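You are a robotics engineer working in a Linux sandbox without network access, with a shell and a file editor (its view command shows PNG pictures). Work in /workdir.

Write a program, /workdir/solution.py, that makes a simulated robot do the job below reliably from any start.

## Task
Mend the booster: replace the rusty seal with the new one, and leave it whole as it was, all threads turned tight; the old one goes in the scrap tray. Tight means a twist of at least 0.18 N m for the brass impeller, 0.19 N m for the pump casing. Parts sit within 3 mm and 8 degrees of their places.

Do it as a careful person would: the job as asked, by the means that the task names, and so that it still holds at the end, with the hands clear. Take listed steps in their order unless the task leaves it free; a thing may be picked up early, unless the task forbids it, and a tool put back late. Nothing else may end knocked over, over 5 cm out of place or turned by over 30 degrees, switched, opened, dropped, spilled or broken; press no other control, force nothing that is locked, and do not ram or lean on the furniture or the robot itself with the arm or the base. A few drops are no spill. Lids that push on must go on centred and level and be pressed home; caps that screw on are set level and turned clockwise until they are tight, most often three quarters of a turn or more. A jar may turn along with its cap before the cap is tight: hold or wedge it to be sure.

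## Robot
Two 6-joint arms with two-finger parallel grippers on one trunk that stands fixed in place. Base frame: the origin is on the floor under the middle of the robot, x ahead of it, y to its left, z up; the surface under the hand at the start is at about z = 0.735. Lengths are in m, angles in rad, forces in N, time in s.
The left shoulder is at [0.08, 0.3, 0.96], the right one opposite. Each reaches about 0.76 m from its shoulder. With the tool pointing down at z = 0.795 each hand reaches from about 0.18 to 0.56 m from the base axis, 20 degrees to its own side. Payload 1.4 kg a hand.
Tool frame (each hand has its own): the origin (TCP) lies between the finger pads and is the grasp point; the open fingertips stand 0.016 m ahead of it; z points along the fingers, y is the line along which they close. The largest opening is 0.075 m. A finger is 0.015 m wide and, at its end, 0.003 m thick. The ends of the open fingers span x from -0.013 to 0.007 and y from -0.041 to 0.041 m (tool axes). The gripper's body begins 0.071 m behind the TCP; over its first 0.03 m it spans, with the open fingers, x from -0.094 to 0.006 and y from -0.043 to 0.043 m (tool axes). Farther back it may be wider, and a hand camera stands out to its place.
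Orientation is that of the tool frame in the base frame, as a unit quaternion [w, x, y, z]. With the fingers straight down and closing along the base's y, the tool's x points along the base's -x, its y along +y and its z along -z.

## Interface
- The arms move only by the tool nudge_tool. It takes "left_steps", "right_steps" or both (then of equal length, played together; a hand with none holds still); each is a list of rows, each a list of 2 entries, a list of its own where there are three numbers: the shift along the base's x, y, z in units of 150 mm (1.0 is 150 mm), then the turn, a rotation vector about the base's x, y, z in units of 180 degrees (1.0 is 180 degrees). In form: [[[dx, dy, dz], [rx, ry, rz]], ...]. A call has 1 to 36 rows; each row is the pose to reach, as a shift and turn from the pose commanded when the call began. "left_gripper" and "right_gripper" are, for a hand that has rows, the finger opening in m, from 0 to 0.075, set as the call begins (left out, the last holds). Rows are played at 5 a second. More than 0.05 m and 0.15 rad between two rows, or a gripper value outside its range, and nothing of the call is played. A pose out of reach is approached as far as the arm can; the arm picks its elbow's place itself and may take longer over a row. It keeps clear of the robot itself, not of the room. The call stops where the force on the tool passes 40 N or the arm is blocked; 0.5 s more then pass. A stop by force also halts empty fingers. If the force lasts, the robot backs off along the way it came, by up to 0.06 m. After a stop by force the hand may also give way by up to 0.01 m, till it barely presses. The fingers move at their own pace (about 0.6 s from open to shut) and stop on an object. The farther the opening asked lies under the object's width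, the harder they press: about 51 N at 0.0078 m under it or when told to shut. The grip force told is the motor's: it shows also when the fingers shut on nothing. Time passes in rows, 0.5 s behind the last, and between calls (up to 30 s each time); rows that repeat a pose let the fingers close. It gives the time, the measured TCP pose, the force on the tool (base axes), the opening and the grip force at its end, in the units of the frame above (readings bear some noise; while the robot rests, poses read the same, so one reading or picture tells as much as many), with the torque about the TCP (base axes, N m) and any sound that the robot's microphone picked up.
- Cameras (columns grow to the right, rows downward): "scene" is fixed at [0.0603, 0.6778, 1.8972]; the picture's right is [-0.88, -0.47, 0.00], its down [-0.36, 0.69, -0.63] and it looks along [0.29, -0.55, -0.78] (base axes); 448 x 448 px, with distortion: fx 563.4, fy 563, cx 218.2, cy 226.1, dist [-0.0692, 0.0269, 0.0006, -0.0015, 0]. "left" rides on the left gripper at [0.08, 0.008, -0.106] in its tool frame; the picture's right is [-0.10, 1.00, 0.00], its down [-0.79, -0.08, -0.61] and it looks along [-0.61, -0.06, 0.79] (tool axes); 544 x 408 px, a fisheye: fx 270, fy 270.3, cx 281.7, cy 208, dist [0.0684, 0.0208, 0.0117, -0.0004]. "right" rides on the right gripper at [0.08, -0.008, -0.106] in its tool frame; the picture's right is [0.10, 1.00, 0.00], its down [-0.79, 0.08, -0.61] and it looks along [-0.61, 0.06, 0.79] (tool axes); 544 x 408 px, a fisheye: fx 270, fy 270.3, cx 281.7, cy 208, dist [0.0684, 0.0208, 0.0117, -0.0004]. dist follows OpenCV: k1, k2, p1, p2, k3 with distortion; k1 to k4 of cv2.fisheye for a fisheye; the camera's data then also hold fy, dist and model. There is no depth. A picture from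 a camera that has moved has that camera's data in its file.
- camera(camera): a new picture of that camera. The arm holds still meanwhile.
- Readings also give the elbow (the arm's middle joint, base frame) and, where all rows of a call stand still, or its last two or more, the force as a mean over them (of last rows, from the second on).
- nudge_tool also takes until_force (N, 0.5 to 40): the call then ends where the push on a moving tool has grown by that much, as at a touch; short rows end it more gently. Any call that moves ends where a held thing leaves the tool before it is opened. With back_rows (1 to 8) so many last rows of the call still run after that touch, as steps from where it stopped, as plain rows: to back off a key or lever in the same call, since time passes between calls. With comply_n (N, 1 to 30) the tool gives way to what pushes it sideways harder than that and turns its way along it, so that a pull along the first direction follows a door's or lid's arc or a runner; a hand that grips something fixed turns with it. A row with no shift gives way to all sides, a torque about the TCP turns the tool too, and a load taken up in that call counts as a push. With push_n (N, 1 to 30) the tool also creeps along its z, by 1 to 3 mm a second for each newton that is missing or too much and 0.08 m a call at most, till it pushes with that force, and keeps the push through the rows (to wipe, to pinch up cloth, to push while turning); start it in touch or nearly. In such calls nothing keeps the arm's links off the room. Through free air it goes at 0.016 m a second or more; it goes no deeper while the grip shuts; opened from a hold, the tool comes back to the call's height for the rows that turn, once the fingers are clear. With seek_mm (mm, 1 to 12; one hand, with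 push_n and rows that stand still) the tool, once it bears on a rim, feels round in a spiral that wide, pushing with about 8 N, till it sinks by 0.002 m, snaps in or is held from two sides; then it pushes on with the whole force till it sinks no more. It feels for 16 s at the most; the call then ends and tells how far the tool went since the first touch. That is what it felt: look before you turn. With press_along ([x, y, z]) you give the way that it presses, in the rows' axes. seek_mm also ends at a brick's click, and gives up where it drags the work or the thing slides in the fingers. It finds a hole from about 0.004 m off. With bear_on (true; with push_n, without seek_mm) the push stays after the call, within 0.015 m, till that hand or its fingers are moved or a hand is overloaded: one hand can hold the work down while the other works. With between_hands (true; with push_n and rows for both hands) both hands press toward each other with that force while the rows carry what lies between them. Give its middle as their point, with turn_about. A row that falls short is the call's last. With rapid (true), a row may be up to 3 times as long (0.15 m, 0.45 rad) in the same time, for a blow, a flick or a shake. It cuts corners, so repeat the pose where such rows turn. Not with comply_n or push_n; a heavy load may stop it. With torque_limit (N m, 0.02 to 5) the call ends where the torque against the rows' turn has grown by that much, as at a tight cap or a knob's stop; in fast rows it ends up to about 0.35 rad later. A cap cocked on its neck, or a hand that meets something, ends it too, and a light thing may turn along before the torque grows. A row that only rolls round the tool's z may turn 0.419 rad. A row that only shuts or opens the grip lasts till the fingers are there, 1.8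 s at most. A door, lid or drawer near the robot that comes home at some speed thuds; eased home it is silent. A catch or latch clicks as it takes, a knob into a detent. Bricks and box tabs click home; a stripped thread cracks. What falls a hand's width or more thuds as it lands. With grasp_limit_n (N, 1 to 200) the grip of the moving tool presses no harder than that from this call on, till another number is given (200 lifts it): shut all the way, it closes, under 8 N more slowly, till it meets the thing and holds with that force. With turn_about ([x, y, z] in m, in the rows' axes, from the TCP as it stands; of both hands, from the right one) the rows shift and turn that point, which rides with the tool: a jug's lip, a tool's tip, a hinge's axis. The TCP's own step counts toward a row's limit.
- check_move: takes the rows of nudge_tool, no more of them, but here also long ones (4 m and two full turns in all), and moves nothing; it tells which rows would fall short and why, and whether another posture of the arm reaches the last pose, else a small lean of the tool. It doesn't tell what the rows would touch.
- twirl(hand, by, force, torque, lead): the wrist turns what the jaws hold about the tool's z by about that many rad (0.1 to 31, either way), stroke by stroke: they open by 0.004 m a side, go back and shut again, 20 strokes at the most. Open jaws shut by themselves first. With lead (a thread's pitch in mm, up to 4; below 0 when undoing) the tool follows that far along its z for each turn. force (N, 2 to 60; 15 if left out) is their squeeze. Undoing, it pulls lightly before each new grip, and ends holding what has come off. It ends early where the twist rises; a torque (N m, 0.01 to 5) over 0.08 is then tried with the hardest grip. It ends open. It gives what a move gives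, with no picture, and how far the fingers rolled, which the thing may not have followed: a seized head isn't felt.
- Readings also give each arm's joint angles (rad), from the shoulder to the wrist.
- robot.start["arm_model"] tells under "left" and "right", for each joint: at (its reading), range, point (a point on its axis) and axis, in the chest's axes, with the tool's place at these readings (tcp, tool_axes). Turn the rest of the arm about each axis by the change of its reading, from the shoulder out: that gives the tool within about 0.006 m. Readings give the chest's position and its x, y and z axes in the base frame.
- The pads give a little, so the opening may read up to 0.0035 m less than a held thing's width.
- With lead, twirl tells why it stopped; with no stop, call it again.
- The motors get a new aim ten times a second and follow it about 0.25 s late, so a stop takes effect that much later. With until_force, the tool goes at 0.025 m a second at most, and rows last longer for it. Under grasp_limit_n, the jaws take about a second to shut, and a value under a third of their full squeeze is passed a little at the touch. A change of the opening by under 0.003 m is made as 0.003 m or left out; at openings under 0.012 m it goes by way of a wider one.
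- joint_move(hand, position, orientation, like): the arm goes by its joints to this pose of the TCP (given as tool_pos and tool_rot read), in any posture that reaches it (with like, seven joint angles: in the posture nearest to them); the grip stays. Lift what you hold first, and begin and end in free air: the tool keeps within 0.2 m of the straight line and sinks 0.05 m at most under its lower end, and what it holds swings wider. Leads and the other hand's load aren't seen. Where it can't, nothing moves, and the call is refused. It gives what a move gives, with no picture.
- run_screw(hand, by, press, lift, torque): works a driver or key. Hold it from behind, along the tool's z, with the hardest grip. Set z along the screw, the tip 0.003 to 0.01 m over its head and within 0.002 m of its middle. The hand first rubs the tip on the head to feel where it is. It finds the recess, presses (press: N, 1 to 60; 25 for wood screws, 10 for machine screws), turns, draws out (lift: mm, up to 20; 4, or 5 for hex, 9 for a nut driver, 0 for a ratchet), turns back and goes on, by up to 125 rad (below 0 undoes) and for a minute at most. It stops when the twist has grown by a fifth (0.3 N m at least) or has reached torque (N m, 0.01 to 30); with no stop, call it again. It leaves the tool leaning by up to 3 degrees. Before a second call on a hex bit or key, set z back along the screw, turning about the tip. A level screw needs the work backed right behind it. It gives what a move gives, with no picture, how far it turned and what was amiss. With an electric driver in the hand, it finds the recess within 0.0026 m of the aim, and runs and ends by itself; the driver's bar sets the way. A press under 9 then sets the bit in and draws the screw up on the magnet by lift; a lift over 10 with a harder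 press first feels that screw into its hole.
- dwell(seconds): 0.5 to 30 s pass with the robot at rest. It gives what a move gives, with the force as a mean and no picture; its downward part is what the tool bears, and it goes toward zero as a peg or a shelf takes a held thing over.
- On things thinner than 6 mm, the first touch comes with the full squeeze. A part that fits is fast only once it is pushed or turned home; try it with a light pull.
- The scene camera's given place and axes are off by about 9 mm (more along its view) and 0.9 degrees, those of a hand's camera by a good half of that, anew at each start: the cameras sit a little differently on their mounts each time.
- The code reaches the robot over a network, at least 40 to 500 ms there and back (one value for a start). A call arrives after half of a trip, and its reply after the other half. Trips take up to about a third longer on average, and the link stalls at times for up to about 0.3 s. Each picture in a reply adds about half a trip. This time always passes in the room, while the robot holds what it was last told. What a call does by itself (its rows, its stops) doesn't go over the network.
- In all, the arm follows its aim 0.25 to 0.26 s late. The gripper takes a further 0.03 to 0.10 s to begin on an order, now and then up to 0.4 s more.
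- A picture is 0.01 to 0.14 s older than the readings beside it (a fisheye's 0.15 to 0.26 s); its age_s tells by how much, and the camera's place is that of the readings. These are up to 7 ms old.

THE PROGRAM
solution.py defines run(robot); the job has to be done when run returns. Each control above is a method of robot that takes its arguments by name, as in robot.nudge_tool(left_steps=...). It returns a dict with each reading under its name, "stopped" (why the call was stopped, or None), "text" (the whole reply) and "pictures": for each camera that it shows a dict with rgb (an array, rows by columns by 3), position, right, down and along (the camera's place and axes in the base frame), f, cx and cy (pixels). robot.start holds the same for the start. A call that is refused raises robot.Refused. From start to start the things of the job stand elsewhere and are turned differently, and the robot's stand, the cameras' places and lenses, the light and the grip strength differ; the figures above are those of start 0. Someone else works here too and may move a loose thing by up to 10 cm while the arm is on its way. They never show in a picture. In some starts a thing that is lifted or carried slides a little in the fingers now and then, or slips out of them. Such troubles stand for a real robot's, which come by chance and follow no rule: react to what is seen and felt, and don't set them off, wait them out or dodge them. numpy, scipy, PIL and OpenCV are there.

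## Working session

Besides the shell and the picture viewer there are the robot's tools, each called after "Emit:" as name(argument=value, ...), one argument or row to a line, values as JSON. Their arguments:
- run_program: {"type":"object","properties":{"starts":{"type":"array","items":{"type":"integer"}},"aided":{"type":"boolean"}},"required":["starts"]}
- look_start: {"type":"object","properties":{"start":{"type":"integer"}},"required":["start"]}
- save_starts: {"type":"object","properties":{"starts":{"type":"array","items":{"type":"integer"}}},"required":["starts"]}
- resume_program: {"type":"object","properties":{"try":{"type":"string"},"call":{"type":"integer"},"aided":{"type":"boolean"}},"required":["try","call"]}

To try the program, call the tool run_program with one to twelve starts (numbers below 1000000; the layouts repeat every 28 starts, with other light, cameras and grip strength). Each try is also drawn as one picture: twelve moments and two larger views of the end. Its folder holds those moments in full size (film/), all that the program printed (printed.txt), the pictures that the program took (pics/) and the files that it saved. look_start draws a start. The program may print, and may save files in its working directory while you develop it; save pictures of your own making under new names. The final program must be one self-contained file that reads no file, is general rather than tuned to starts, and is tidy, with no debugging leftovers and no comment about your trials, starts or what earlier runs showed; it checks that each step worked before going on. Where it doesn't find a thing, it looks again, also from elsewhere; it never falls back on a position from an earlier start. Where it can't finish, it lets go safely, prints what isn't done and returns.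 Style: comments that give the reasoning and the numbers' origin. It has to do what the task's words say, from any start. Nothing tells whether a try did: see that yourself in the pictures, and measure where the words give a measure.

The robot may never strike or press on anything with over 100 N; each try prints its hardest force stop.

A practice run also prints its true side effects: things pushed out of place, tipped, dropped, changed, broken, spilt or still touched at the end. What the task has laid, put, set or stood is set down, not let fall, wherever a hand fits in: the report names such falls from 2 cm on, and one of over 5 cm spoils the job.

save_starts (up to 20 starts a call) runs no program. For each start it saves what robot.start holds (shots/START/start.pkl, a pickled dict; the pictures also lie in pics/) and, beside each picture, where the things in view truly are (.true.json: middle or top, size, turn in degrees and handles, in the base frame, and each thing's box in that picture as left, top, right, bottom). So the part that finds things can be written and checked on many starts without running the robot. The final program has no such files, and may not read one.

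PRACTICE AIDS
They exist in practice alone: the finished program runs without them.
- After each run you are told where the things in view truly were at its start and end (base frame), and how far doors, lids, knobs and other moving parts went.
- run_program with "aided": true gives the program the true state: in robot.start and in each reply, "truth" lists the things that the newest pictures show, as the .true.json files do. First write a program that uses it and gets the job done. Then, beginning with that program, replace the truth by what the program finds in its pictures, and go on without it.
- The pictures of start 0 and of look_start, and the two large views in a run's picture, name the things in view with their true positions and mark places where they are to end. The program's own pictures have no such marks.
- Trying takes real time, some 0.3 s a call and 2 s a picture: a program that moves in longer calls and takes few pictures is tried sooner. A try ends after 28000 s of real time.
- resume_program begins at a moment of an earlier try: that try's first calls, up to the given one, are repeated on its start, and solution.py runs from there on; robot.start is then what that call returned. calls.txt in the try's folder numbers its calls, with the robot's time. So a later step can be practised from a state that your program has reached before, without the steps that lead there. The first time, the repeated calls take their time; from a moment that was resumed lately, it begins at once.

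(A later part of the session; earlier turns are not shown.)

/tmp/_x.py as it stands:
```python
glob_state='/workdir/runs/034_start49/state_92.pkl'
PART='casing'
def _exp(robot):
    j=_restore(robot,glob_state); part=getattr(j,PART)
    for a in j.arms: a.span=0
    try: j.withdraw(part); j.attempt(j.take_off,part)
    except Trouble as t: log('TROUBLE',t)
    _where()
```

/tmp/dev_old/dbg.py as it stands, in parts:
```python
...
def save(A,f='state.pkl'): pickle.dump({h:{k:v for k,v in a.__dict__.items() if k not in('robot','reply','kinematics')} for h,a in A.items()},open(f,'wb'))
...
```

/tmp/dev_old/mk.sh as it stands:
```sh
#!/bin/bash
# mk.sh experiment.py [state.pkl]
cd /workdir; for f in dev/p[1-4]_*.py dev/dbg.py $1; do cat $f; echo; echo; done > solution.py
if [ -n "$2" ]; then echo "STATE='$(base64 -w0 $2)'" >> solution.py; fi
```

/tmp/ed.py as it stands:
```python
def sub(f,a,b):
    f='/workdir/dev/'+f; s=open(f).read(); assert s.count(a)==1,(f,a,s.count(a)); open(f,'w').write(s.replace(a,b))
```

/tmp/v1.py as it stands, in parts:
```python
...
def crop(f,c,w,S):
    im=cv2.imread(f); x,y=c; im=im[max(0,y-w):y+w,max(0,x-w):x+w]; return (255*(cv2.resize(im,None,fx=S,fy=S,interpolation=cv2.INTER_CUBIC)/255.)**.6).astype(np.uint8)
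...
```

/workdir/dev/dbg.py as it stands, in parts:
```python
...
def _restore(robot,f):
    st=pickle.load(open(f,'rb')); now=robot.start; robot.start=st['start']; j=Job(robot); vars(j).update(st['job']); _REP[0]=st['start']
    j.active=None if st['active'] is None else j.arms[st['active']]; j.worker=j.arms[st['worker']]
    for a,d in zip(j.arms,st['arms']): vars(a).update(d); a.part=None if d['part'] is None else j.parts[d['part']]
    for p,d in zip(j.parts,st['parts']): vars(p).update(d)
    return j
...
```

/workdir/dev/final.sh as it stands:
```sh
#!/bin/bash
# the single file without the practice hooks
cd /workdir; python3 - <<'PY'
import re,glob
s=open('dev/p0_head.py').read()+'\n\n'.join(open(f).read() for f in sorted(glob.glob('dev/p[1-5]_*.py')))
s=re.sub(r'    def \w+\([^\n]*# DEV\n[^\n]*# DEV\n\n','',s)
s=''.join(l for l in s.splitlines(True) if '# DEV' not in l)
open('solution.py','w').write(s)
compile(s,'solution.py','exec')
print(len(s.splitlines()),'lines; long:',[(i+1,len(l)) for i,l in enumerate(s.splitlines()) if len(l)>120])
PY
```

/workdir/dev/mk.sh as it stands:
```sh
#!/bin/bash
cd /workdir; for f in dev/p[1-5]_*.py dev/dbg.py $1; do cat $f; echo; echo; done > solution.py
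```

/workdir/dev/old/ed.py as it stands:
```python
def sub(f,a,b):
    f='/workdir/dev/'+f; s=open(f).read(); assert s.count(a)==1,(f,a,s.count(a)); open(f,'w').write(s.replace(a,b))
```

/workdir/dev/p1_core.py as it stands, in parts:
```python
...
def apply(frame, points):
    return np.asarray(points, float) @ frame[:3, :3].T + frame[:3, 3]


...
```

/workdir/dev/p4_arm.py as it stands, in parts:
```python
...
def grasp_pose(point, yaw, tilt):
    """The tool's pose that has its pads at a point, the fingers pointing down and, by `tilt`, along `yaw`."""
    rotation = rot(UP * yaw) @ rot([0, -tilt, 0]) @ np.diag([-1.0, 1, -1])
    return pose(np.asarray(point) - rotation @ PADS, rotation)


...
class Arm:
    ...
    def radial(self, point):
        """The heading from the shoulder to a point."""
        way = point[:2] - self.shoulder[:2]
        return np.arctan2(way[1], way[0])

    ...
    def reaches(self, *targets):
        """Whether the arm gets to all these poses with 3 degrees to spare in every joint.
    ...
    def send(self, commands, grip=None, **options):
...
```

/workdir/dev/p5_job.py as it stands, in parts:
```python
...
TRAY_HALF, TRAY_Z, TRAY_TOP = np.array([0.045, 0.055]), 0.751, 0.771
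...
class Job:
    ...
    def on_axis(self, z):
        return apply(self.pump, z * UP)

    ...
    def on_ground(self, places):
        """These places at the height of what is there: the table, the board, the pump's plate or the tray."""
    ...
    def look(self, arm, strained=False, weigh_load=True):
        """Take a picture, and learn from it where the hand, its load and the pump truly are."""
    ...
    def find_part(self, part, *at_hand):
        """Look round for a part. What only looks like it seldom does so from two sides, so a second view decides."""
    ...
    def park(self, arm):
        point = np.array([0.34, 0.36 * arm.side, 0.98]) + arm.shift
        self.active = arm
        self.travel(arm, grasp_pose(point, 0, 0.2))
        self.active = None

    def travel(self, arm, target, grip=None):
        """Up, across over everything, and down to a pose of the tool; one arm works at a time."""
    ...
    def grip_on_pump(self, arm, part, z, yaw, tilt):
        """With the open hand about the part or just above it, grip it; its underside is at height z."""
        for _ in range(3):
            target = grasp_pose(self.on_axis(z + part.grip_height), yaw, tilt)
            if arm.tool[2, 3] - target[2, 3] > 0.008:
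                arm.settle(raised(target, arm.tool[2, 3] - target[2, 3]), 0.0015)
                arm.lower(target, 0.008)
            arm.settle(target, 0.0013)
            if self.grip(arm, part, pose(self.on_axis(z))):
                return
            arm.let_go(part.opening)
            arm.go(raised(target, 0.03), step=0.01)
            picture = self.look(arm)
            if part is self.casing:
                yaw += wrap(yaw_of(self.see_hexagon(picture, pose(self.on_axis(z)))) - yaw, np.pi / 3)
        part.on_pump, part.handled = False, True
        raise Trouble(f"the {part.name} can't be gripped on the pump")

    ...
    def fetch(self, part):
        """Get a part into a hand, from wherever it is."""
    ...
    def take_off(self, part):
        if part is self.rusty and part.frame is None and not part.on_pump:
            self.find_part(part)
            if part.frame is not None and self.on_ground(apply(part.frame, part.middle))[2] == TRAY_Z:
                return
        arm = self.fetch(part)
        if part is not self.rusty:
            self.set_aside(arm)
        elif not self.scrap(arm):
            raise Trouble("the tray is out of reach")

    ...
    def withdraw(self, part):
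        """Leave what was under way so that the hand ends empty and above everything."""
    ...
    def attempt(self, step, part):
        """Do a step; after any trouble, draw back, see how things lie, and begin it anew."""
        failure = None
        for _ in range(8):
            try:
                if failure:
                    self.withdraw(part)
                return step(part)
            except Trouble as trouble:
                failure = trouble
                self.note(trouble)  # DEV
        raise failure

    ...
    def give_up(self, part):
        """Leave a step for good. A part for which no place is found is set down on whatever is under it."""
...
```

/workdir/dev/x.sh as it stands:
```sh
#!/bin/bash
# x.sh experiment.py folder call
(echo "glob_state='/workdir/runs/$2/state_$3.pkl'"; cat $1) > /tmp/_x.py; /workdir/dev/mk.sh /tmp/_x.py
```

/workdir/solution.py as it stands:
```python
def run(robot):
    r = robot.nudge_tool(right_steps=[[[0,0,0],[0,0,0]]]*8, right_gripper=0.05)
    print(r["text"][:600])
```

Emit:
resume_program(
  try="041_start229",
  call=230,
)

```text
start 229: the program ran to its end; ended at 463 s after 1 calls; force stops 0; side effects: bp seal worn was dropped, not set down; picture: runs/042_start229/film.png
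truly, at the start (base frame, m): new seal middle [0.334, 0.097, 0.757], turned 59.0 degrees; pump casing middle [0.432, -0.1, 0.876], turned -90.0 degrees; scrap tray top [0.502, -0.355, 0.751], turned -90.0 degrees; scrap tray middle [0.502, -0.355, 0.759], turned -90.0 degrees; booster pump body middle [0.439, -0.1, 0.808], turned -90.0 degrees; seal repair kit board middle [0.432, -0.1, 0.757], turned -90.0 degrees
truly, at the end (base frame, m): new seal middle [0.334, 0.097, 0.757], turned 59.0 degrees; brass impeller middle [0.534, -0.219, 0.754], turned -75.0 degrees; pump casing middle [0.335, -0.397, 0.783], turned -112.0 degrees; rusty seal middle [0.506, -0.358, 0.761], turned -125.0 degrees; scrap tray top [0.502, -0.355, 0.751], turned -90.0 degrees; scrap tray middle [0.502, -0.355, 0.759], turned -90.0 degrees; booster pump body middle [0.439, -0.1, 0.808], turned -90.0 degrees; seal repair kit board middle [0.432, -0.1, 0.757], turned -90.0 degrees
t: 463.0
left_tool_pos: [0.3354, 0.3662, 0.9908]
left_tool_rot: [0.102, 0.011, 0.995, 0.019]
left_force: [0.9, -0.7, 1.0]
left_mean force: [-0.03, -0.01, -0.18]
left_ft_torque: [0.02, 0.01, -0.02]
left_width: 0.075
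left_finger_force: 0.1
left_joint angles: [-0.204, 0.014, 0.0, 1.756, 1.164, 1.564, -0.225]
left_elbow: [0.0829, 0.3051, 1.224]
right_tool_pos: [0.5043, -0.3576, 0.9025]
right_tool_rot: [0.204, 0.07, 0.976, -0.016]
right_force: [-0.7, -0.6, 0.2]
right_mean force: [-0.41, 0.27, 0.22]
right_ft_torque: [-0.01, 0.0, 0.0]
right_width: 0.05
right_finger_force: 0.1
right_joint angles: [-0.
```

```bash
cd /workdir; cat > /tmp/e2.py <<'E'
exec(open('/tmp/ed.py').read())
sub('p5_job.py','''        if part is self.rusty and part.frame is None and not part.on_pump:
            self.find_part(part)
            if part.frame is not None and self.on_ground(apply(part.frame, part.middle))[2] == TRAY_Z:
                return
''','''        # A seal that has fallen into the tray is taken up and set down properly, unless it keeps evading the fingers.
        if part is self.rusty and part.misses > 5:
            self.find_part(part)
            if part.frame is not None and self.on_ground(apply(part.frame, part.middle))[2] == TRAY_Z:
                return print("The rusty seal has fallen into the tray, and lies there as it fell.")
''')
sub('p5_job.py','''        for _ in range(3):
            target = grasp_pose(self.on_axis(z + part.grip_height), yaw, tilt)
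''','''        # Fingertips that are a little low catch what lies under the part, so after a miss they go less deep.
        for higher in (0, 0.002, 0.003):
            target = grasp_pose(self.on_axis(z + part.grip_height + higher), yaw, tilt)
''')
sub('p5_job.py','''        failure = None
        for _ in range(8):''','''        failure = None
        for _ in range(12):''')
E
python3 /tmp/e2.py
cat > /tmp/tray.py <<'E'
def _exp(robot):
    j=_restore(robot,glob_state); g=np.random.default_rng(int(abs(j.left.shift[1])*1e5)); part=j.rusty
    for n in range(7):
        try:
            arm=j.fetch(part)
            p=j.tray+[g.uniform(-.028,.028),g.uniform(-.038,.038),g.uniform(.09,.15)]
            for _ in range(20):
                t=grasp_pose(p,arm.radial(p)+g.uniform(-.8,.8),g.uniform(0,.9))
                if arm.reaches(t): break
            j.travel(arm,t); j.look(arm)
            arm.part,arm.hold=None,np.eye(4); part.on_pump=False
            arm.send([arm.command]*6,0.04)
            j.withdraw(part); c=_S['calls']
            w=lambda:(lambda t,b:(mm(np.array(t['centre'])-b['centre']),t['tilt'],'tray',b['centre'],b['yaw'],b['tilt']))(_T['rusty seal'],_T['scrap tray'])
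            log('DROP',n,*w())
            j.attempt(j.take_off,part); m=part.misses; j.look(arm)
            log('DROP done',_S['calls']-c,'calls misses',m,*w())
        except Trouble as t:
            log('DROP gave up',t); j.give_up(part); break
    j.park(j.active)
E
dev/x.sh /tmp/tray.py 041_start229 210; grep -n "TROUBLE','FOUND" solution.py | cut -c1-400
```

```text
2089:        _where(); print(_LOG[-1][:300]); log('END'); print('\n'.join([' '.join(l[:4].split()+l[11:260].split()) for l in _LOG[:-2] if any(w in l for w in('TROUBLE','FOUND','BLOCKED','STOP stopped','DROP')) and 'torque grew' not in l and 'left the tool' not in l and 'on purpose' not in l and not ('FOUND' in l and 'lean [0.0]' in l and 'ttilt 0 ' in l)][:16])); pickle.dump(_REP,open('replies.pk
```

Emit:
resume_program(
  try="041_start229",
  call=210,
  aided=true,
)

```text
start 229: the program ran to its end; ended at 628 s after 131 calls; force stops 0; side effects: none; picture: runs/043_start229/film.png
truly, at the start (base frame, m): new seal middle [0.334, 0.097, 0.757], turned 59.0 degrees; pump casing middle [0.432, -0.1, 0.876], turned -90.0 degrees; scrap tray top [0.502, -0.355, 0.751], turned -90.0 degrees; scrap tray middle [0.502, -0.355, 0.759], turned -90.0 degrees; booster pump body middle [0.439, -0.1, 0.808], turned -90.0 degrees; seal repair kit board middle [0.432, -0.1, 0.757], turned -90.0 degrees
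truly, at the end (base frame, m): new seal middle [0.334, 0.097, 0.757], turned 59.0 degrees; white diffuser middle [0.337, -0.278, 0.771], turned -118.0 degrees; brass impeller middle [0.534, -0.219, 0.754], turned -75.0 degrees; pump casing middle [0.335, -0.397, 0.783], turned -112.0 degrees; rusty seal middle [0.5, -0.358, 0.761], turned -121.0 degrees; scrap tray top [0.502, -0.355, 0.751], turned -90.0 degrees; scrap tray middle [0.502, -0.355, 0.759], turned -90.0 degrees; booster pump body middle [0.439, -0.1, 0.808], turned -90.0 degrees; seal repair kit board middle [0.432, -0.1, 0.757], turned -90.0 degrees
 131  627.9 TRUTH casing [-97.0 -297.0 783.0] t0 y-112.0 | diffuser [-95.0 -178.0 771.0] t0 y-118.0 | impeller [102.0 -119.0 754.0] t0 y-75.0 | rusty seal [68.0 -258.0 761.0] t0 y-121.0 | new seal [-98.0 197.0 757.0] t0 y59.0
22 DROP 0 [-24.0 -10.0 2.0] 0 tray [0.502, -0.355, 0.759] -90.0 0
58 DROP done 36 calls misses 0 [3.0 4.0 2.0] 0 tray [0.502, -0.355, 0.759] -90.0 0
78 DROP 1 [-23.0 14.0 2.0] 0 tray [0.502, -0.355, 0.759] -90.0 0
113 DROP done 35 calls misses 0 [5.0 0.0 2.0] 0 tray [0.502, -0.355, 0.759] -90.0 0
126 DROP gave up the rusty seal slips out of the fingers
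calls 131 pics 28 t 627.9 cpu 22
```

```bash
cd /workdir; awk '$1>=120' runs/043_start229/log.txt | cut -c1-200 | head -12
cat > /tmp/tray.py <<'E'
def _exp(robot):
    j=_restore(robot,glob_state); g=np.random.default_rng(int(abs(j.left.shift[1])*1e5)+1); part=j.rusty
    w=lambda:(lambda t,b:(mm(np.array(t['centre'])-b['centre']).replace('.0',''),f"t{t['tilt']}",'tray',mm(b['centre'][:2]).replace('.0',''),b['yaw']))(_T['rusty seal'],_T['scrap tray'])
    def drop(part):
        arm=j.fetch(part)
        p=j.tray+[g.choice([-1,1])*g.uniform(.012,.03),g.choice([-1,1])*g.uniform(.01,.04),g.uniform(.09,.15)]
        for _ in range(40):
            t=grasp_pose(p,arm.radial(p)+g.uniform(-.8,.8),g.choice([-.4,-.3,.95,1.05,.4]))
            if arm.reaches(t): break
        j.travel(arm,t); j.look(arm)
        arm.part,arm.hold=None,np.eye(4); part.on_pump=False
        arm.send([arm.command]*6,0.04)
        j.withdraw(part)
    for n in range(7):
        try:
            j.attempt(drop,part); c=_S['calls']; before=w()
            j.attempt(j.take_off,part); m=part.misses; j.look(j.active)
            log('DROP',*before,'->',_S['calls']-c,'calls misses',m,*w())
        except Trouble as t:
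            log('DROP gave up',t,*w()); j.give_up(part); break
    j.park(j.active)
E
dev/x.sh /tmp/tray.py 041_start229 210; for s in 222 226 228; do grep "take_off rusty" runs/041_start$s/log.txt | head -1; done
```

```text
 124  614.4   lower True to 774.3 lag [4.0] [2.6 0.0 25.5] [-0.6 0.4 17.7] [-1.5 0.2 9.6] [-0.8 -0.2 3.3] [0.3 -0.1 0.2]
 125  617.2   grip True w 0.0246 pads-place [0.8 -0.1 17.9]
 126  619.8   STOP stopped in row 6 (right hand): the held thing left the tool; the commanded pose is now the measured one
 126  619.8 DROP gave up the rusty seal slips out of the fingers
 126  619.8 == withdraw rusty seal
 130  625.2   look r [73.9 -255.9 930.0] y-11 sh 0.98/105 sur [-0.1 -0.4 -0.9] [0.1 -0.2 0.2] pump [0.0 0.0] [-0.0]
 131  627.9 TRUTH casing [-97.0 -297.0 783.0] t0 y-112.0 | diffuser [-95.0 -178.0 771.0] t0 y-118.0 | impeller [102.0 -119.0 754.0] t0 y-75.0 | rusty seal [68.0 -258.0 761.0] t0 y-121.0 | new seal [-9
 131  627.9 END
 225  531.8   == take_off rusty seal
 219  477.3   == take_off rusty seal
 219  503.7   == take_off rusty seal
```

Emit:
resume_program(
  try="041_start229",
  call=210,
  aided=true,
)

```text
start 229: the program ran to its end; ended at 2479 s after 1207 calls; force stops 0; side effects: bp seal worn was dropped, not set down; picture: runs/044_start229/film.png
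truly, at the start (base frame, m): new seal middle [0.334, 0.097, 0.757], turned 59.0 degrees; pump casing middle [0.432, -0.1, 0.876], turned -90.0 degrees; scrap tray top [0.502, -0.355, 0.751], turned -90.0 degrees; scrap tray middle [0.502, -0.355, 0.759], turned -90.0 degrees; booster pump body middle [0.439, -0.1, 0.808], turned -90.0 degrees; seal repair kit board middle [0.432, -0.1, 0.757], turned -90.0 degrees
truly, at the end (base frame, m): new seal middle [0.334, 0.097, 0.757], turned 59.0 degrees; white diffuser middle [0.337, -0.278, 0.771], turned -118.0 degrees; brass impeller middle [0.534, -0.219, 0.754], turned -75.0 degrees; pump casing middle [0.335, -0.397, 0.783], turned -112.0 degrees; rusty seal middle [0.504, -0.39, 0.761], turned -28.0 degrees; scrap tray top [0.482, -0.35, 0.751], turned -23.0 degrees; scrap tray middle [0.482, -0.35, 0.759], turned -23.0 degrees; booster pump body middle [0.439, -0.1, 0.808], turned -90.0 degrees; seal repair kit board middle [0.432, -0.1, 0.757], turned -90.0 degrees
The rusty seal has fallen into the tray, and lies there as it fell.
1207 2479.1 TRUTH casing [-97.0 -297.0 783.0] t0 y-112.0 | diffuser [-95.0 -178.0 771.0] t0 y-118.0 | impeller [102.0 -119.0 754.0] t0 y-75.0 | rusty seal [72.0 -290.0 761.0] t0 y-28.0 | new seal [-98.0 197.0 757.0] t0 y59.0
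59 DROP [28 -26 2] t0 tray [502 -355] -90.0 -> 36 calls misses 0 [8 0 2] t0 tray [502 -355] -90.0
83 FOUND rusty seal [55.5 -272.2 757.9] lean [71.4] [170.8] err [4.5 -3.2 -6.1] ttilt 90 tyaw -92.0 0.99 views 2
120 DROP [-19 -14 5] t90 tray [502 -355] -90.0 -> 41 calls misses 0 [-3 0 5] t90 tray [502 -355] -90.0
127 FOUND rusty seal [71.0 -255.4 758.1] lean [77.2] [172.2] err [4.0 -0.4 -5.9] ttilt 90 tyaw -97.0 1.10 views 3
154 FOUND rusty seal [82.0 -255.5 761.0] lean [0.0] [0.0] err [0.0 -1.5 0.0] ttilt 180 tyaw -46.0 1.08 views 2
184 DROP [12 1 2] t180 tray [502 -355] -90.0 -> 34 calls misses 0 [4 -3 2] t180 tray [502 -355] -90.0
238 DROP [8 -12 2] t0 tray [502 -355] -90.0 -> 34 calls misses 0 [7 0 2] t0 tray [503 -355] -90.0
333 TROUBLE the rusty seal can't be gripped
342 DROP [-24 -34 2] t0 tray [503 -355] -90.0 -> 83 calls misses 6 [-24 -34 2] t0 tray [501 -356] -91.0
406 TROUBLE the rusty seal can't be gripped
477 TROUBLE the rusty seal can't be gripped
549 TROUBLE the rusty seal can't be gripped
619 TROUBLE the rusty seal can't be gripped
687 TROUBLE the rusty seal can't be gripped
753 TROUBLE the rusty seal can't be gripped
770 FOUND rusty seal [57.8 -300.7 757.6] lean [61.9] [-149.2] err [6.8 -6.7 -3.4] ttilt 0 tyaw -84.0 0.87 views 3
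calls 1207 pics 251 t 2479.1 cpu 228
```

```bash
cd /workdir; awk '$1>=259 && $1<=342' runs/044_start229/log.txt | grep -v "look \|settle\|sight\|== " | cut -c1-200
```

```text
 263  834.1       FOUND rusty seal [47.3 -290.4 761.0] lean [0.0] [0.0] err [0.3 -1.4 0.0] ttilt 0 tyaw -83.0 0.99 views 2
 263  834.1       plan_pick right [-11.2 22.0]
 265  841.0       loose rusty seal [47.2 -290.7 761.0] lean [0.0] [0.0] err [0.2 -1.7 0.0] ttilt 0 tyaw -83.0 sh 0.69 c 0.71
 267  843.0       loose rusty seal [47.1 -290.7 761.0] lean [0.0] [0.0] err [0.1 -1.7 0.0] ttilt 0 tyaw -83.0 sh 0.46 c 0.66
 273  853.2       lower False to 774.7 lag [15.3] [-0.1 -0.8 23.3] [0.2 0.4 16.0] [0.5 0.4 13.6] [0.5 0.1 13.2]
 274  854.8       plan_pick right [-45.0 36.0]
 276  857.1       loose rusty seal [47.3 -290.3 761.0] lean [0.0] [0.0] err [0.3 -1.3 0.0] ttilt 0 tyaw -83.0 sh 0.74 c 0.73
 278  859.1       loose rusty seal [47.6 -290.7 761.0] lean [0.0] [0.0] err [0.6 -1.7 0.0] ttilt 0 tyaw -83.0 sh 0.57 c 0.73
 284  869.4       lower False to 773.5 lag [11.2] [2.4 0.2 25.1] [0.9 -0.3 16.7] [0.9 0.2 10.9] [2.2 1.0 9.9]
 285  871.0       plan_pick right [0.0 0.0]
 288  876.4       loose rusty seal [45.0 -290.7 761.0] lean [0.0] [0.0] err [-0.0 -0.7 0.0] ttilt 0 tyaw -84.0 sh 0.64 c 0.70
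 290  878.4       loose rusty seal [45.6 -291.4 761.0] lean [0.0] [0.0] err [0.6 -1.4 0.0] ttilt 0 tyaw -84.0 sh 0.60 c 0.70
 298  892.5       lower False to 776.0 lag [16.7] [0.5 -0.2 22.8] [2.2 -0.9 19.4] [-0.6 -0.2 11.0] [-0.1 1.0 10.3] [-0.2 -0.5 10.0]
 299  894.3       plan_pick right [-101.3 22.0]
 302  901.2       loose rusty seal [45.1 -290.2 761.0] lean [0.0] [0.0] err [0.1 -0.2 0.0] ttilt 0 tyaw -84.0 sh 0.84 c 0.77
 304  903.2       loose rusty seal [45.0 -291.0 761.0] lean [0.0] [0.0] err [0.0 -1.0 0.0] ttilt 0 tyaw -84.0 sh 0.67 c 0.86
 310  913.3       lower False to 774.7 lag [16.3] [1.3 0.0 22.7] [0.8 -0.1 16.5] [1.3 0.1 14.6] [1.2 -0.4 14.2]
 311  914.9       plan_pick right [-67.5 43.0]
 313  917.2       loose rusty seal [45.1 -289.8 761.0] lean [0.0] [0.0] err [0.1 0.2 0.0] ttilt 0 tyaw -84.0 sh 0.75 c 0.85
 315  919.2       loose rusty seal [41.3 -290.1 761.0] lean [0.0] [0.0] err [-3.7 -0.1 0.0] ttilt 0 tyaw -84.0 sh 0.47 c 0.83
 321  929.4       lower False to 772.8 lag [15.1] [0.8 0.1 24.0] [1.7 -0.1 17.7] [0.3 -0.2 13.8] [0.7 -0.8 13.7]
 322  931.0       plan_pick right [11.3 0.0]
 325  937.5       loose rusty seal [45.2 -290.8 761.0] lean [0.0] [0.0] err [0.2 -0.8 0.0] ttilt 0 tyaw -84.0 sh 0.64 c 0.70
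 327  939.5       loose rusty seal [45.3 -291.2 761.0] lean [0.0] [0.0] err [0.3 -1.2 0.0] ttilt 0 tyaw -84.0 sh 0.66 c 0.56
 332  946.7       lower False to 776.0 lag [14.9] [-0.7 0.2 19.3] [0.8 -0.3 13.2] [1.5 -0.7 11.0] [1.4 -1.1 10.5]
 333  948.5 TROUBLE the rusty seal can't be gripped
 333  948.5 TRUTH casing [-97.0 -297.0 783.0] t0 y-112.0 | diffuser [-95.0 -178.0 771.0] t0 y-118.0 | impeller [102.0 -119.0 754.0] t0 y-75.0 | rusty seal [45.0 -290.0 761.0] t0 y-84.0 | new seal [-98
 341  963.6       FOUND rusty seal [45.8 -291.1 761.0] lean [0.0] [0.0] err [0.8 -1.1 0.0] ttilt 0 tyaw -84.0 1.07 views 2
 342  963.6 DROP [-24 -34 2] t0 tray [503 -355] -90.0 -> 83 calls misses 6 [-24 -34 2] t0 tray [501 -356] -91.0
 342  963.6   plan_pick right [33.8 16.0]
```

```bash
cd /workdir; cat > /tmp/e3.py <<'E'
exec(open('/tmp/ed.py').read())
sub('p5_job.py','''                return print("The rusty seal has fallen into the tray, and lies there as it fell.")
''','''                print("The rusty seal has fallen into the tray, and lies there as it fell.")
                return
''')
E
python3 /tmp/e3.py; for f in runs/041_start*/log.txt runs/039_start*/log.txt; do grep "TIGHT True" $f | awk '{printf "%s ", $NF}'; echo -n "| "; done; echo; grep -h SOUND runs/041_start*/log.txt runs/039_start*/log.txt | cut -c12-120 | sed 's/^ *//' | sort | uniq -c | sort -rn | head; grep -h "TIGHT False" runs/041_start*/log.txt runs/039_start*/log.txt | wc -l; dev/final.sh; diff dev/old/final_v2.py solution.py; cp solution.py dev/old/final_v3.py
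```

```text
0.46 0.63 | 0.49 0.63 | 0.51 0.65 | 0.53 0.66 | 0.51 0.65 | 0.46 0.92 | 0.65 0.69 | 0.53 0.72 | 0.49 0.61 | 0.5 0.61 | 0.49 0.66 | 0.47 0.67 | 0.48 0.59 | 0.52 0.68 | 0.51 0.67 | 0.49 0.67 | 0.46 0.64 | 0.48 0.66 | 0.47 0.67 | 0.47 0.6 | 0.5 0.65 | 0.6 0.7 | 0.58 0.63 | 0.47 0.64 | 
      3 SOUND heard thud
2
1982 lines; long: []
613a614,615
>         # The heading of the hand that set it down.
>         self.heading = np.nan
1461a1464,1465
>                 # Taken up as it was set down, a part goes back into the pump turned as it was.
>                 worth += 0.01 * (not part.misses and abs(wrap(yaw - part.heading)) < 0.05)
1585c1589
<         part.frame = frame
---
>         part.frame, part.heading = frame, yaw
1681,1682c1685,1687
<         for _ in range(3):
<             target = grasp_pose(self.on_axis(z + part.grip_height), yaw, tilt)
---
>         # Fingertips that are a little low catch what lies under the part, so after a miss they go less deep.
>         for higher in (0, 0.002, 0.003):
>             target = grasp_pose(self.on_axis(z + part.grip_height + higher), yaw, tilt)
1881c1886,1887
<         if part is self.rusty and part.frame is None and not part.on_pump:
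---
>         # A seal that has fallen into the tray is taken up and set down properly, unless it keeps evading the fingers.
>         if part is self.rusty and part.misses > 5:
1883a1890
>                 print("The rusty seal has fallen into the tray, and lies there as it fell.")
1922c1929
<         for _ in range(8):
---
>         for _ in range(12):
```

Emit:
run_program(
  starts=[232,233,234,235,236,237,238,239,240,241,242,243],
)

```text
start 232: the program ran to its end; ended at 1125 s after 584 calls; force stops 0; side effects: none; picture: runs/045_start232/film.png
truly, at the start (base frame, m): new seal middle [0.27, 0.033, 0.757], turned -125.0 degrees; pump casing middle [0.332, -0.1, 0.876], turned -90.0 degrees; scrap tray top [0.402, -0.355, 0.751], turned -90.0 degrees; scrap tray middle [0.402, -0.355, 0.759], turned -90.0 degrees; booster pump body middle [0.339, -0.1, 0.808], turned -90.0 degrees; seal repair kit board middle [0.332, -0.1, 0.757], turned -90.0 degrees; seal repair leaflet middle [0.677, -0.123, 0.868], turned -80.0 degrees
truly, at the end (base frame, m): new seal middle [0.331, -0.1, 0.849], turned -130.0 degrees; white diffuser middle [0.332, -0.101, 0.863], turned -86.0 degrees; brass impeller middle [0.332, -0.1, 0.866], turned -85.0 degrees; pump casing middle [0.332, -0.1, 0.876], turned -56.0 degrees; rusty seal middle [0.403, -0.357, 0.761], turned -133.0 degrees; scrap tray top [0.402, -0.355, 0.751], turned -90.0 degrees; scrap tray middle [0.402, -0.355, 0.759], turned -90.0 degrees; booster pump body middle [0.339, -0.1, 0.808], turned -90.0 degrees; seal repair kit board middle [0.332, -0.1, 0.757], turned -90.0 degrees
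The seal is replaced and both threads are tight.

start 233: the program ran to its end; ended at 1294 s after 674 calls; force stops 0; side effects: none; picture: runs/045_start233/film.png
truly, at the start (base frame, m): new seal middle [0.339, 0.241, 0.757], turned -37.0 degrees; pump casing middle [0.482, 0.05, 0.876], turned -90.0 degrees; scrap tray top [0.552, -0.205, 0.751], turned -90.0 degrees; scrap tray middle [0.552, -0.205, 0.759], turned -90.0 degrees; booster pump body middle [0.489, 0.05, 0.808], turned -90.0 degrees; seal repair kit board middle [0.482, 0.05, 0.757], turned -90.0 degrees; seal repair leaflet middle [0.787, 0.171, 0.868], turned -91.0 degrees
truly, at the end (base frame, m): pump casing middle [0.482, 0.05, 0.876], turned -62.0 degrees; rusty seal middle [0.557, -0.204, 0.761], turned -136.0 degrees; scrap tray top [0.552, -0.205, 0.751], turned -90.0 degrees; scrap tray middle [0.552, -0.205, 0.759], turned -90.0 degrees; booster pump body middle [0.489, 0.05, 0.808], turned -90.0 degrees; seal repair kit board middle [0.482, 0.05, 0.757], turned -90.0 degrees
The seal is replaced and both threads are tight.

start 234: the program ran to its end; ended at 1322 s after 589 calls; force stops 0; side effects: none; picture: runs/045_start234/film.png
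truly, at the start (base frame, m): new seal middle [0.299, 0.125, 0.757], turned 78.0 degrees; brass impeller middle [0.432, -0.1, 0.866], turned -90.0 degrees; pump casing middle [0.432, -0.1, 0.876], turned -90.0 degrees; scrap tray top [0.502, -0.355, 0.751], turned -90.0 degrees; scrap tray middle [0.502, -0.355, 0.759], turned -90.0 degrees; booster pump body middle [0.439, -0.1, 0.808], turned -90.0 degrees; seal repair kit board middle [0.432, -0.1, 0.757], turned -90.0 degrees; seal repair leaflet middle [0.791, -0.187, 0.868], turned -88.0 degrees
truly, at the end (base frame, m): new seal middle [0.432, -0.1, 0.849], turned 75.0 degrees; white diffuser middle [0.433, -0.1, 0.863], turned -90.0 degrees; brass impeller middle [0.432, -0.1, 0.866], turned -77.0 degrees; pump casing middle [0.432, -0.1, 0.876], turned -62.0 degrees; rusty seal middle [0.503, -0.356, 0.761], turned -124.0 degrees; scrap tray top [0.502, -0.355, 0.751], turned -90.0 degrees; scrap tray middle [0.502, -0.355, 0.759], turned -90.0 degrees; booster pump body middle [0.439, -0.1, 0.808], turned -90.0 degrees; seal repair kit board middle [0.432, -0.1, 0.757], turned -90.0 degrees
The seal is replaced and both threads are tight.

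start 235: the program ran to its end; ended at 1124 s after 588 calls; force stops 0; side effects: none; picture: runs/045_start235/film.png
truly, at the start (base frame, m): new seal middle [0.293, 0.047, 0.757], turned -14.0 degrees; pump casing middle [0.432, -0.05, 0.876], turned -90.0 degrees; scrap tray top [0.502, -0.305, 0.751], turned -90.0 degrees; scrap tray middle [0.502, -0.305, 0.759], turned -90.0 degrees; booster pump body middle [0.439, -0.05, 0.808], turned -90.0 degrees; seal repair kit board middle [0.432, -0.05, 0.757], turned -90.0 degrees
truly, at the end (base frame, m): new seal middle [0.433, -0.05, 0.849], turned -13.0 degrees; white diffuser middle [0.433, -0.05, 0.863], turned -90.0 degrees; brass impeller middle [0.432, -0.05, 0.866], turned -81.0 degrees; pump casing middle [0.432, -0.05, 0.876], turned -56.0 degrees; rusty seal middle [0.504, -0.306, 0.761], turned -125.0 degrees; scrap tray top [0.502, -0.305, 0.751], turned -90.0 degrees; scrap tray middle [0.502, -0.305, 0.759], turned -90.0 degrees; booster pump body middle [0.439, -0.05, 0.808], turned -90.0 degrees; seal repair kit board middle [0.432, -0.05, 0.757], turned -90.0 degrees
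The seal is replaced and both threads are tight.

start 236: the program ran to its end; ended at 1227 s after 626 calls; force stops 0; side effects: none; picture: runs/045_start236/film.png
truly, at the start (base frame, m): new seal middle [0.352, 0.26, 0.757], turned -166.0 degrees; pump casing middle [0.482, 0.1, 0.876], turned -90.0 degrees; scrap tray top [0.552, -0.155, 0.751], turned -90.0 degrees; booster pump body middle [0.489, 0.1, 0.808], turned -90.0 degrees; scrap tray middle [0.552, -0.155, 0.759], turned -90.0 degrees; seal repair kit board middle [0.482, 0.1, 0.757], turned -90.0 degrees
truly, at the end (base frame, m): pump casing middle [0.482, 0.1, 0.876], turned -56.0 degrees; rusty seal middle [0.559, -0.15, 0.761], turned -127.0 degrees; scrap tray top [0.552, -0.155, 0.751], turned -90.0 degrees; booster pump body middle [0.489, 0.1, 0.808], turned -90.0 degrees; seal repair kit board middle [0.482, 0.1, 0.757], turned -90.0 degrees; scrap tray middle [0.552, -0.155, 0.759], turned -90.0 degrees
The seal is replaced and both threads are tight.

start 237: the program ran to its end; ended at 1239 s after 642 calls; force stops 0; side effects: none; picture: runs/045_start237/film.png
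truly, at the start (base frame, m): new seal middle [0.285, 0.133, 0.757], turned -79.0 degrees; pump casing middle [0.432, 0.0, 0.876], turned -90.0 degrees; scrap tray top [0.502, -0.255, 0.751], turned -90.0 degrees; scrap tray middle [0.502, -0.255, 0.759], turned -90.0 degrees; booster pump body middle [0.439, 0.0, 0.808], turned -90.0 degrees; seal repair kit board middle [0.432, 0.0, 0.757], turned -90.0 degrees; seal repair leaflet middle [0.772, -0.087, 0.868], turned -88.0 degrees
truly, at the end (base frame, m): new seal middle [0.432, 0.0, 0.849], turned -38.0 degrees; white diffuser middle [0.433, 0.0, 0.863], turned -95.0 degrees; brass impeller middle [0.432, 0.0, 0.866], turned -75.0 degrees; pump casing middle [0.432, 0.0, 0.876], turned -51.0 degrees; rusty seal middle [0.506, -0.254, 0.761], turned -129.0 degrees; scrap tray top [0.502, -0.255, 0.751], turned -90.0 degrees; scrap tray middle [0.502, -0.255, 0.759], turned -90.0 degrees; booster pump body middle [0.439, 0.0, 0.808], turned -90.0 degrees; seal repair kit board middle [0.432, 0.0, 0.757], turned -90.0 degrees
The seal is replaced and both threads are tight.

start 238: the program ran to its end; ended at 1285 s after 591 calls; force stops 0; side effects: none; picture: runs/045_start238/film.png
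truly, at the start (base frame, m): new seal middle [0.347, 0.164, 0.757], turned -87.0 degrees; pump casing middle [0.382, -0.05, 0.876], turned -90.0 degrees; scrap tray top [0.452, -0.305, 0.751], turned -90.0 degrees; scrap tray middle [0.452, -0.305, 0.759], turned -90.0 degrees; booster pump body middle [0.389, -0.05, 0.808], turned -90.0 degrees; seal repair kit board middle [0.382, -0.05, 0.757], turned -90.0 degrees; seal repair leaflet middle [0.76, -0.045, 0.868], turned -110.0 degrees
truly, at the end (base frame, m): new seal middle [0.382, -0.05, 0.849], turned -122.0 degrees; white diffuser middle [0.382, -0.05, 0.863], turned -86.0 degrees; pump casing middle [0.382, -0.05, 0.876], turned -53.0 degrees; rusty seal middle [0.457, -0.304, 0.761], turned -128.0 degrees; scrap tray top [0.452, -0.305, 0.751], turned -90.0 degrees; scrap tray middle [0.452, -0.305, 0.759], turned -90.0 degrees; booster pump body middle [0.389, -0.05, 0.808], turned -90.0 degrees; seal repair kit board middle [0.382, -0.05, 0.757], turned -90.0 degrees
The seal is replaced and both threads are tight.

start 239: the program ran to its end; ended at 1196 s after 587 calls; force stops 0; side effects: none; picture: runs/045_start239/film.png
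truly, at the start (base frame, m): new seal middle [0.484, 0.262, 0.757], turned 22.0 degrees; pump casing middle [0.482, 0.05, 0.876], turned -90.0 degrees; scrap tray middle [0.552, -0.205, 0.759], turned -90.0 degrees; booster pump body middle [0.489, 0.05, 0.808], turned -90.0 degrees; seal repair kit board middle [0.482, 0.05, 0.757], turned -90.0 degrees
truly, at the end (base frame, m): pump casing middle [0.482, 0.05, 0.876], turned -62.0 degrees; rusty seal middle [0.561, -0.198, 0.761], turned -119.0 degrees; scrap tray top [0.552, -0.205, 0.751], turned -90.0 degrees; scrap tray middle [0.552, -0.205, 0.759], turned -90.0 degrees; booster pump body middle [0.489, 0.05, 0.808], turned -90.0 degrees; seal repair kit board middle [0.482, 0.05, 0.757], turned -90.0 degrees
The seal is replaced and both threads are tight.

start 240: the program ran to its end; ended at 1292 s after 606 calls; force stops 0; side effects: none; picture: runs/045_start240/film.png
truly, at the start (base frame, m): new seal middle [0.362, 0.213, 0.757], turned 86.0 degrees; brass impeller middle [0.382, 0.05, 0.866], turned -90.0 degrees; pump casing middle [0.382, 0.05, 0.876], turned -90.0 degrees; scrap tray top [0.452, -0.205, 0.751], turned -90.0 degrees; scrap tray middle [0.452, -0.205, 0.759], turned -90.0 degrees; booster pump body middle [0.389, 0.05, 0.808], turned -90.0 degrees; seal repair kit board middle [0.382, 0.05, 0.757], turned -90.0 degrees; seal repair leaflet middle [0.759, 0.127, 0.868], turned -77.0 degrees
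truly, at the end (base frame, m): brass impeller middle [0.382, 0.05, 0.866], turned -73.0 degrees; pump casing middle [0.382, 0.05, 0.876], turned -67.0 degrees; rusty seal middle [0.456, -0.203, 0.761], turned -123.0 degrees; scrap tray top [0.452, -0.205, 0.751], turned -90.0 degrees; scrap tray middle [0.452, -0.205, 0.759], turned -90.0 degrees; booster pump body middle [0.389, 0.05, 0.808], turned -90.0 degrees; seal repair kit board middle [0.382, 0.05, 0.757], turned -90.0 degrees
The seal is replaced and both threads are tight.

start 241: the program ran to its end; ended at 1237 s after 639 calls; force stops 0; side effects: none; picture: runs/045_start241/film.png
truly, at the start (base frame, m): new seal middle [0.374, 0.175, 0.757], turned 66.0 degrees; pump casing middle [0.382, 0.05, 0.876], turned -90.0 degrees; scrap tray top [0.452, -0.205, 0.751], turned -90.0 degrees; scrap tray middle [0.452, -0.205, 0.759], turned -90.0 degrees; booster pump body middle [0.389, 0.05, 0.808], turned -90.0 degrees; seal repair kit board middle [0.382, 0.05, 0.757], turned -90.0 degrees; seal repair leaflet middle [0.712, 0.067, 0.868], turned -77.0 degrees
truly, at the end (base frame, m): pump casing middle [0.382, 0.05, 0.876], turned -66.0 degrees; rusty seal middle [0.457, -0.203, 0.761], turned -124.0 degrees; scrap tray top [0.452, -0.205, 0.751], turned -90.0 degrees; scrap tray middle [0.452, -0.205, 0.759], turned -90.0 degrees; booster pump body middle [0.389, 0.05, 0.808], turned -90.0 degrees; seal repair kit board middle [0.382, 0.05, 0.757], turned -90.0 degrees
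The seal is replaced and both threads are tight.

start 242: the program ran to its end; ended at 1250 s after 608 calls; force stops 0; side effects: none; picture: runs/045_start242/film.png
truly, at the start (base frame, m): new seal middle [0.269, 0.076, 0.757], turned -30.0 degrees; white diffuser middle [0.382, 0.05, 0.863], turned -90.0 degrees; pump casing middle [0.382, 0.05, 0.876], turned -90.0 degrees; scrap tray top [0.452, -0.205, 0.751], turned -90.0 degrees; scrap tray middle [0.452, -0.205, 0.759], turned -90.0 degrees; booster pump body middle [0.389, 0.05, 0.808], turned -90.0 degrees; seal repair kit board middle [0.382, 0.05, 0.757], turned -90.0 degrees; seal repair leaflet middle [0.746, 0.02, 0.868], turned -91.0 degrees
truly, at the end (base frame, m): pump casing middle [0.382, 0.05, 0.876], turned -69.0 degrees; rusty seal middle [0.46, -0.2, 0.761], turned -123.0 degrees; scrap tray top [0.452, -0.205, 0.751], turned -90.0 degrees; scrap tray middle [0.452, -0.205, 0.759], turned -90.0 degrees; booster pump body middle [0.389, 0.05, 0.808], turned -90.0 degrees; seal repair kit board middle [0.382, 0.05, 0.757], turned -90.0 degrees
The seal is replaced and both threads are tight.

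start 243: the program ran to its end; ended at 1148 s after 589 calls; force stops 0; side effects: none; picture: runs/045_start243/film.png
truly, at the start (base frame, m): new seal middle [0.44, 0.15, 0.757], turned -112.0 degrees; pump casing middle [0.432, -0.05, 0.876], turned -90.0 degrees; scrap tray top [0.502, -0.305, 0.751], turned -90.0 degrees; scrap tray middle [0.502, -0.305, 0.759], turned -90.0 degrees; booster pump body middle [0.439, -0.05, 0.808], turned -90.0 degrees; seal repair kit board middle [0.432, -0.05, 0.757], turned -90.0 degrees
truly, at the end (base frame, m): new seal middle [0.432, -0.05, 0.849], turned -134.0 degrees; white diffuser middle [0.432, -0.049, 0.863], turned -90.0 degrees; brass impeller middle [0.432, -0.05, 0.866], turned -82.0 degrees; pump casing middle [0.432, -0.05, 0.876], turned -57.0 degrees; rusty seal middle [0.512, -0.305, 0.761], turned -125.0 degrees; scrap tray top [0.502, -0.305, 0.751], turned -90.0 degrees; scrap tray middle [0.502, -0.305, 0.759], turned -90.0 degrees; booster pump body middle [0.439, -0.05, 0.808], turned -90.0 degrees; seal repair kit board middle [0.432, -0.05, 0.757], turned -90.0 degrees
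The seal is replaced and both threads are tight.
```

```bash
cd /workdir; cat > /tmp/mont2.py <<'E'
import sys,glob,os
from PIL import Image, ImageDraw
run=sys.argv[1]; out=sys.argv[2]
fs=[f for f in sorted(glob.glob(f'runs/{run}/pics/*.png')) if 'scene' not in f][8:]
W,H=136,110; cols=12; rows=-(-len(fs)//cols)
m=Image.new('RGB',(W*cols,H*rows))
for k,f in enumerate(fs):
    im=Image.open(f).crop((110,20,450,295)).resize((W,H),Image.LANCZOS); ImageDraw.Draw(im).text((2,2),os.path.basename(f)[:5],fill=(255,255,0))
    m.paste(im,(W*(k%cols),H*(k//cols)))
m.save(out)
E
for s in 233 237 241 236; do python3 /tmp/mont2.py 045_start$s /tmp/m$s.png; done; for s in $(seq 232 243); do echo -n "$s:$(ls runs/045_start$s/pics/*.png | wc -l) "; done; md5sum solution.py runs/045_start232/solution.py
```

```text
232:85 233:98 234:85 235:83 236:88 237:90 238:83 239:84 240:87 241:93 242:84 243:83 5b4c8f006cdde5b0e68e4aec6268ccc3  solution.py
5b4c8f006cdde5b0e68e4aec6268ccc3  runs/045_start232/solution.py
```

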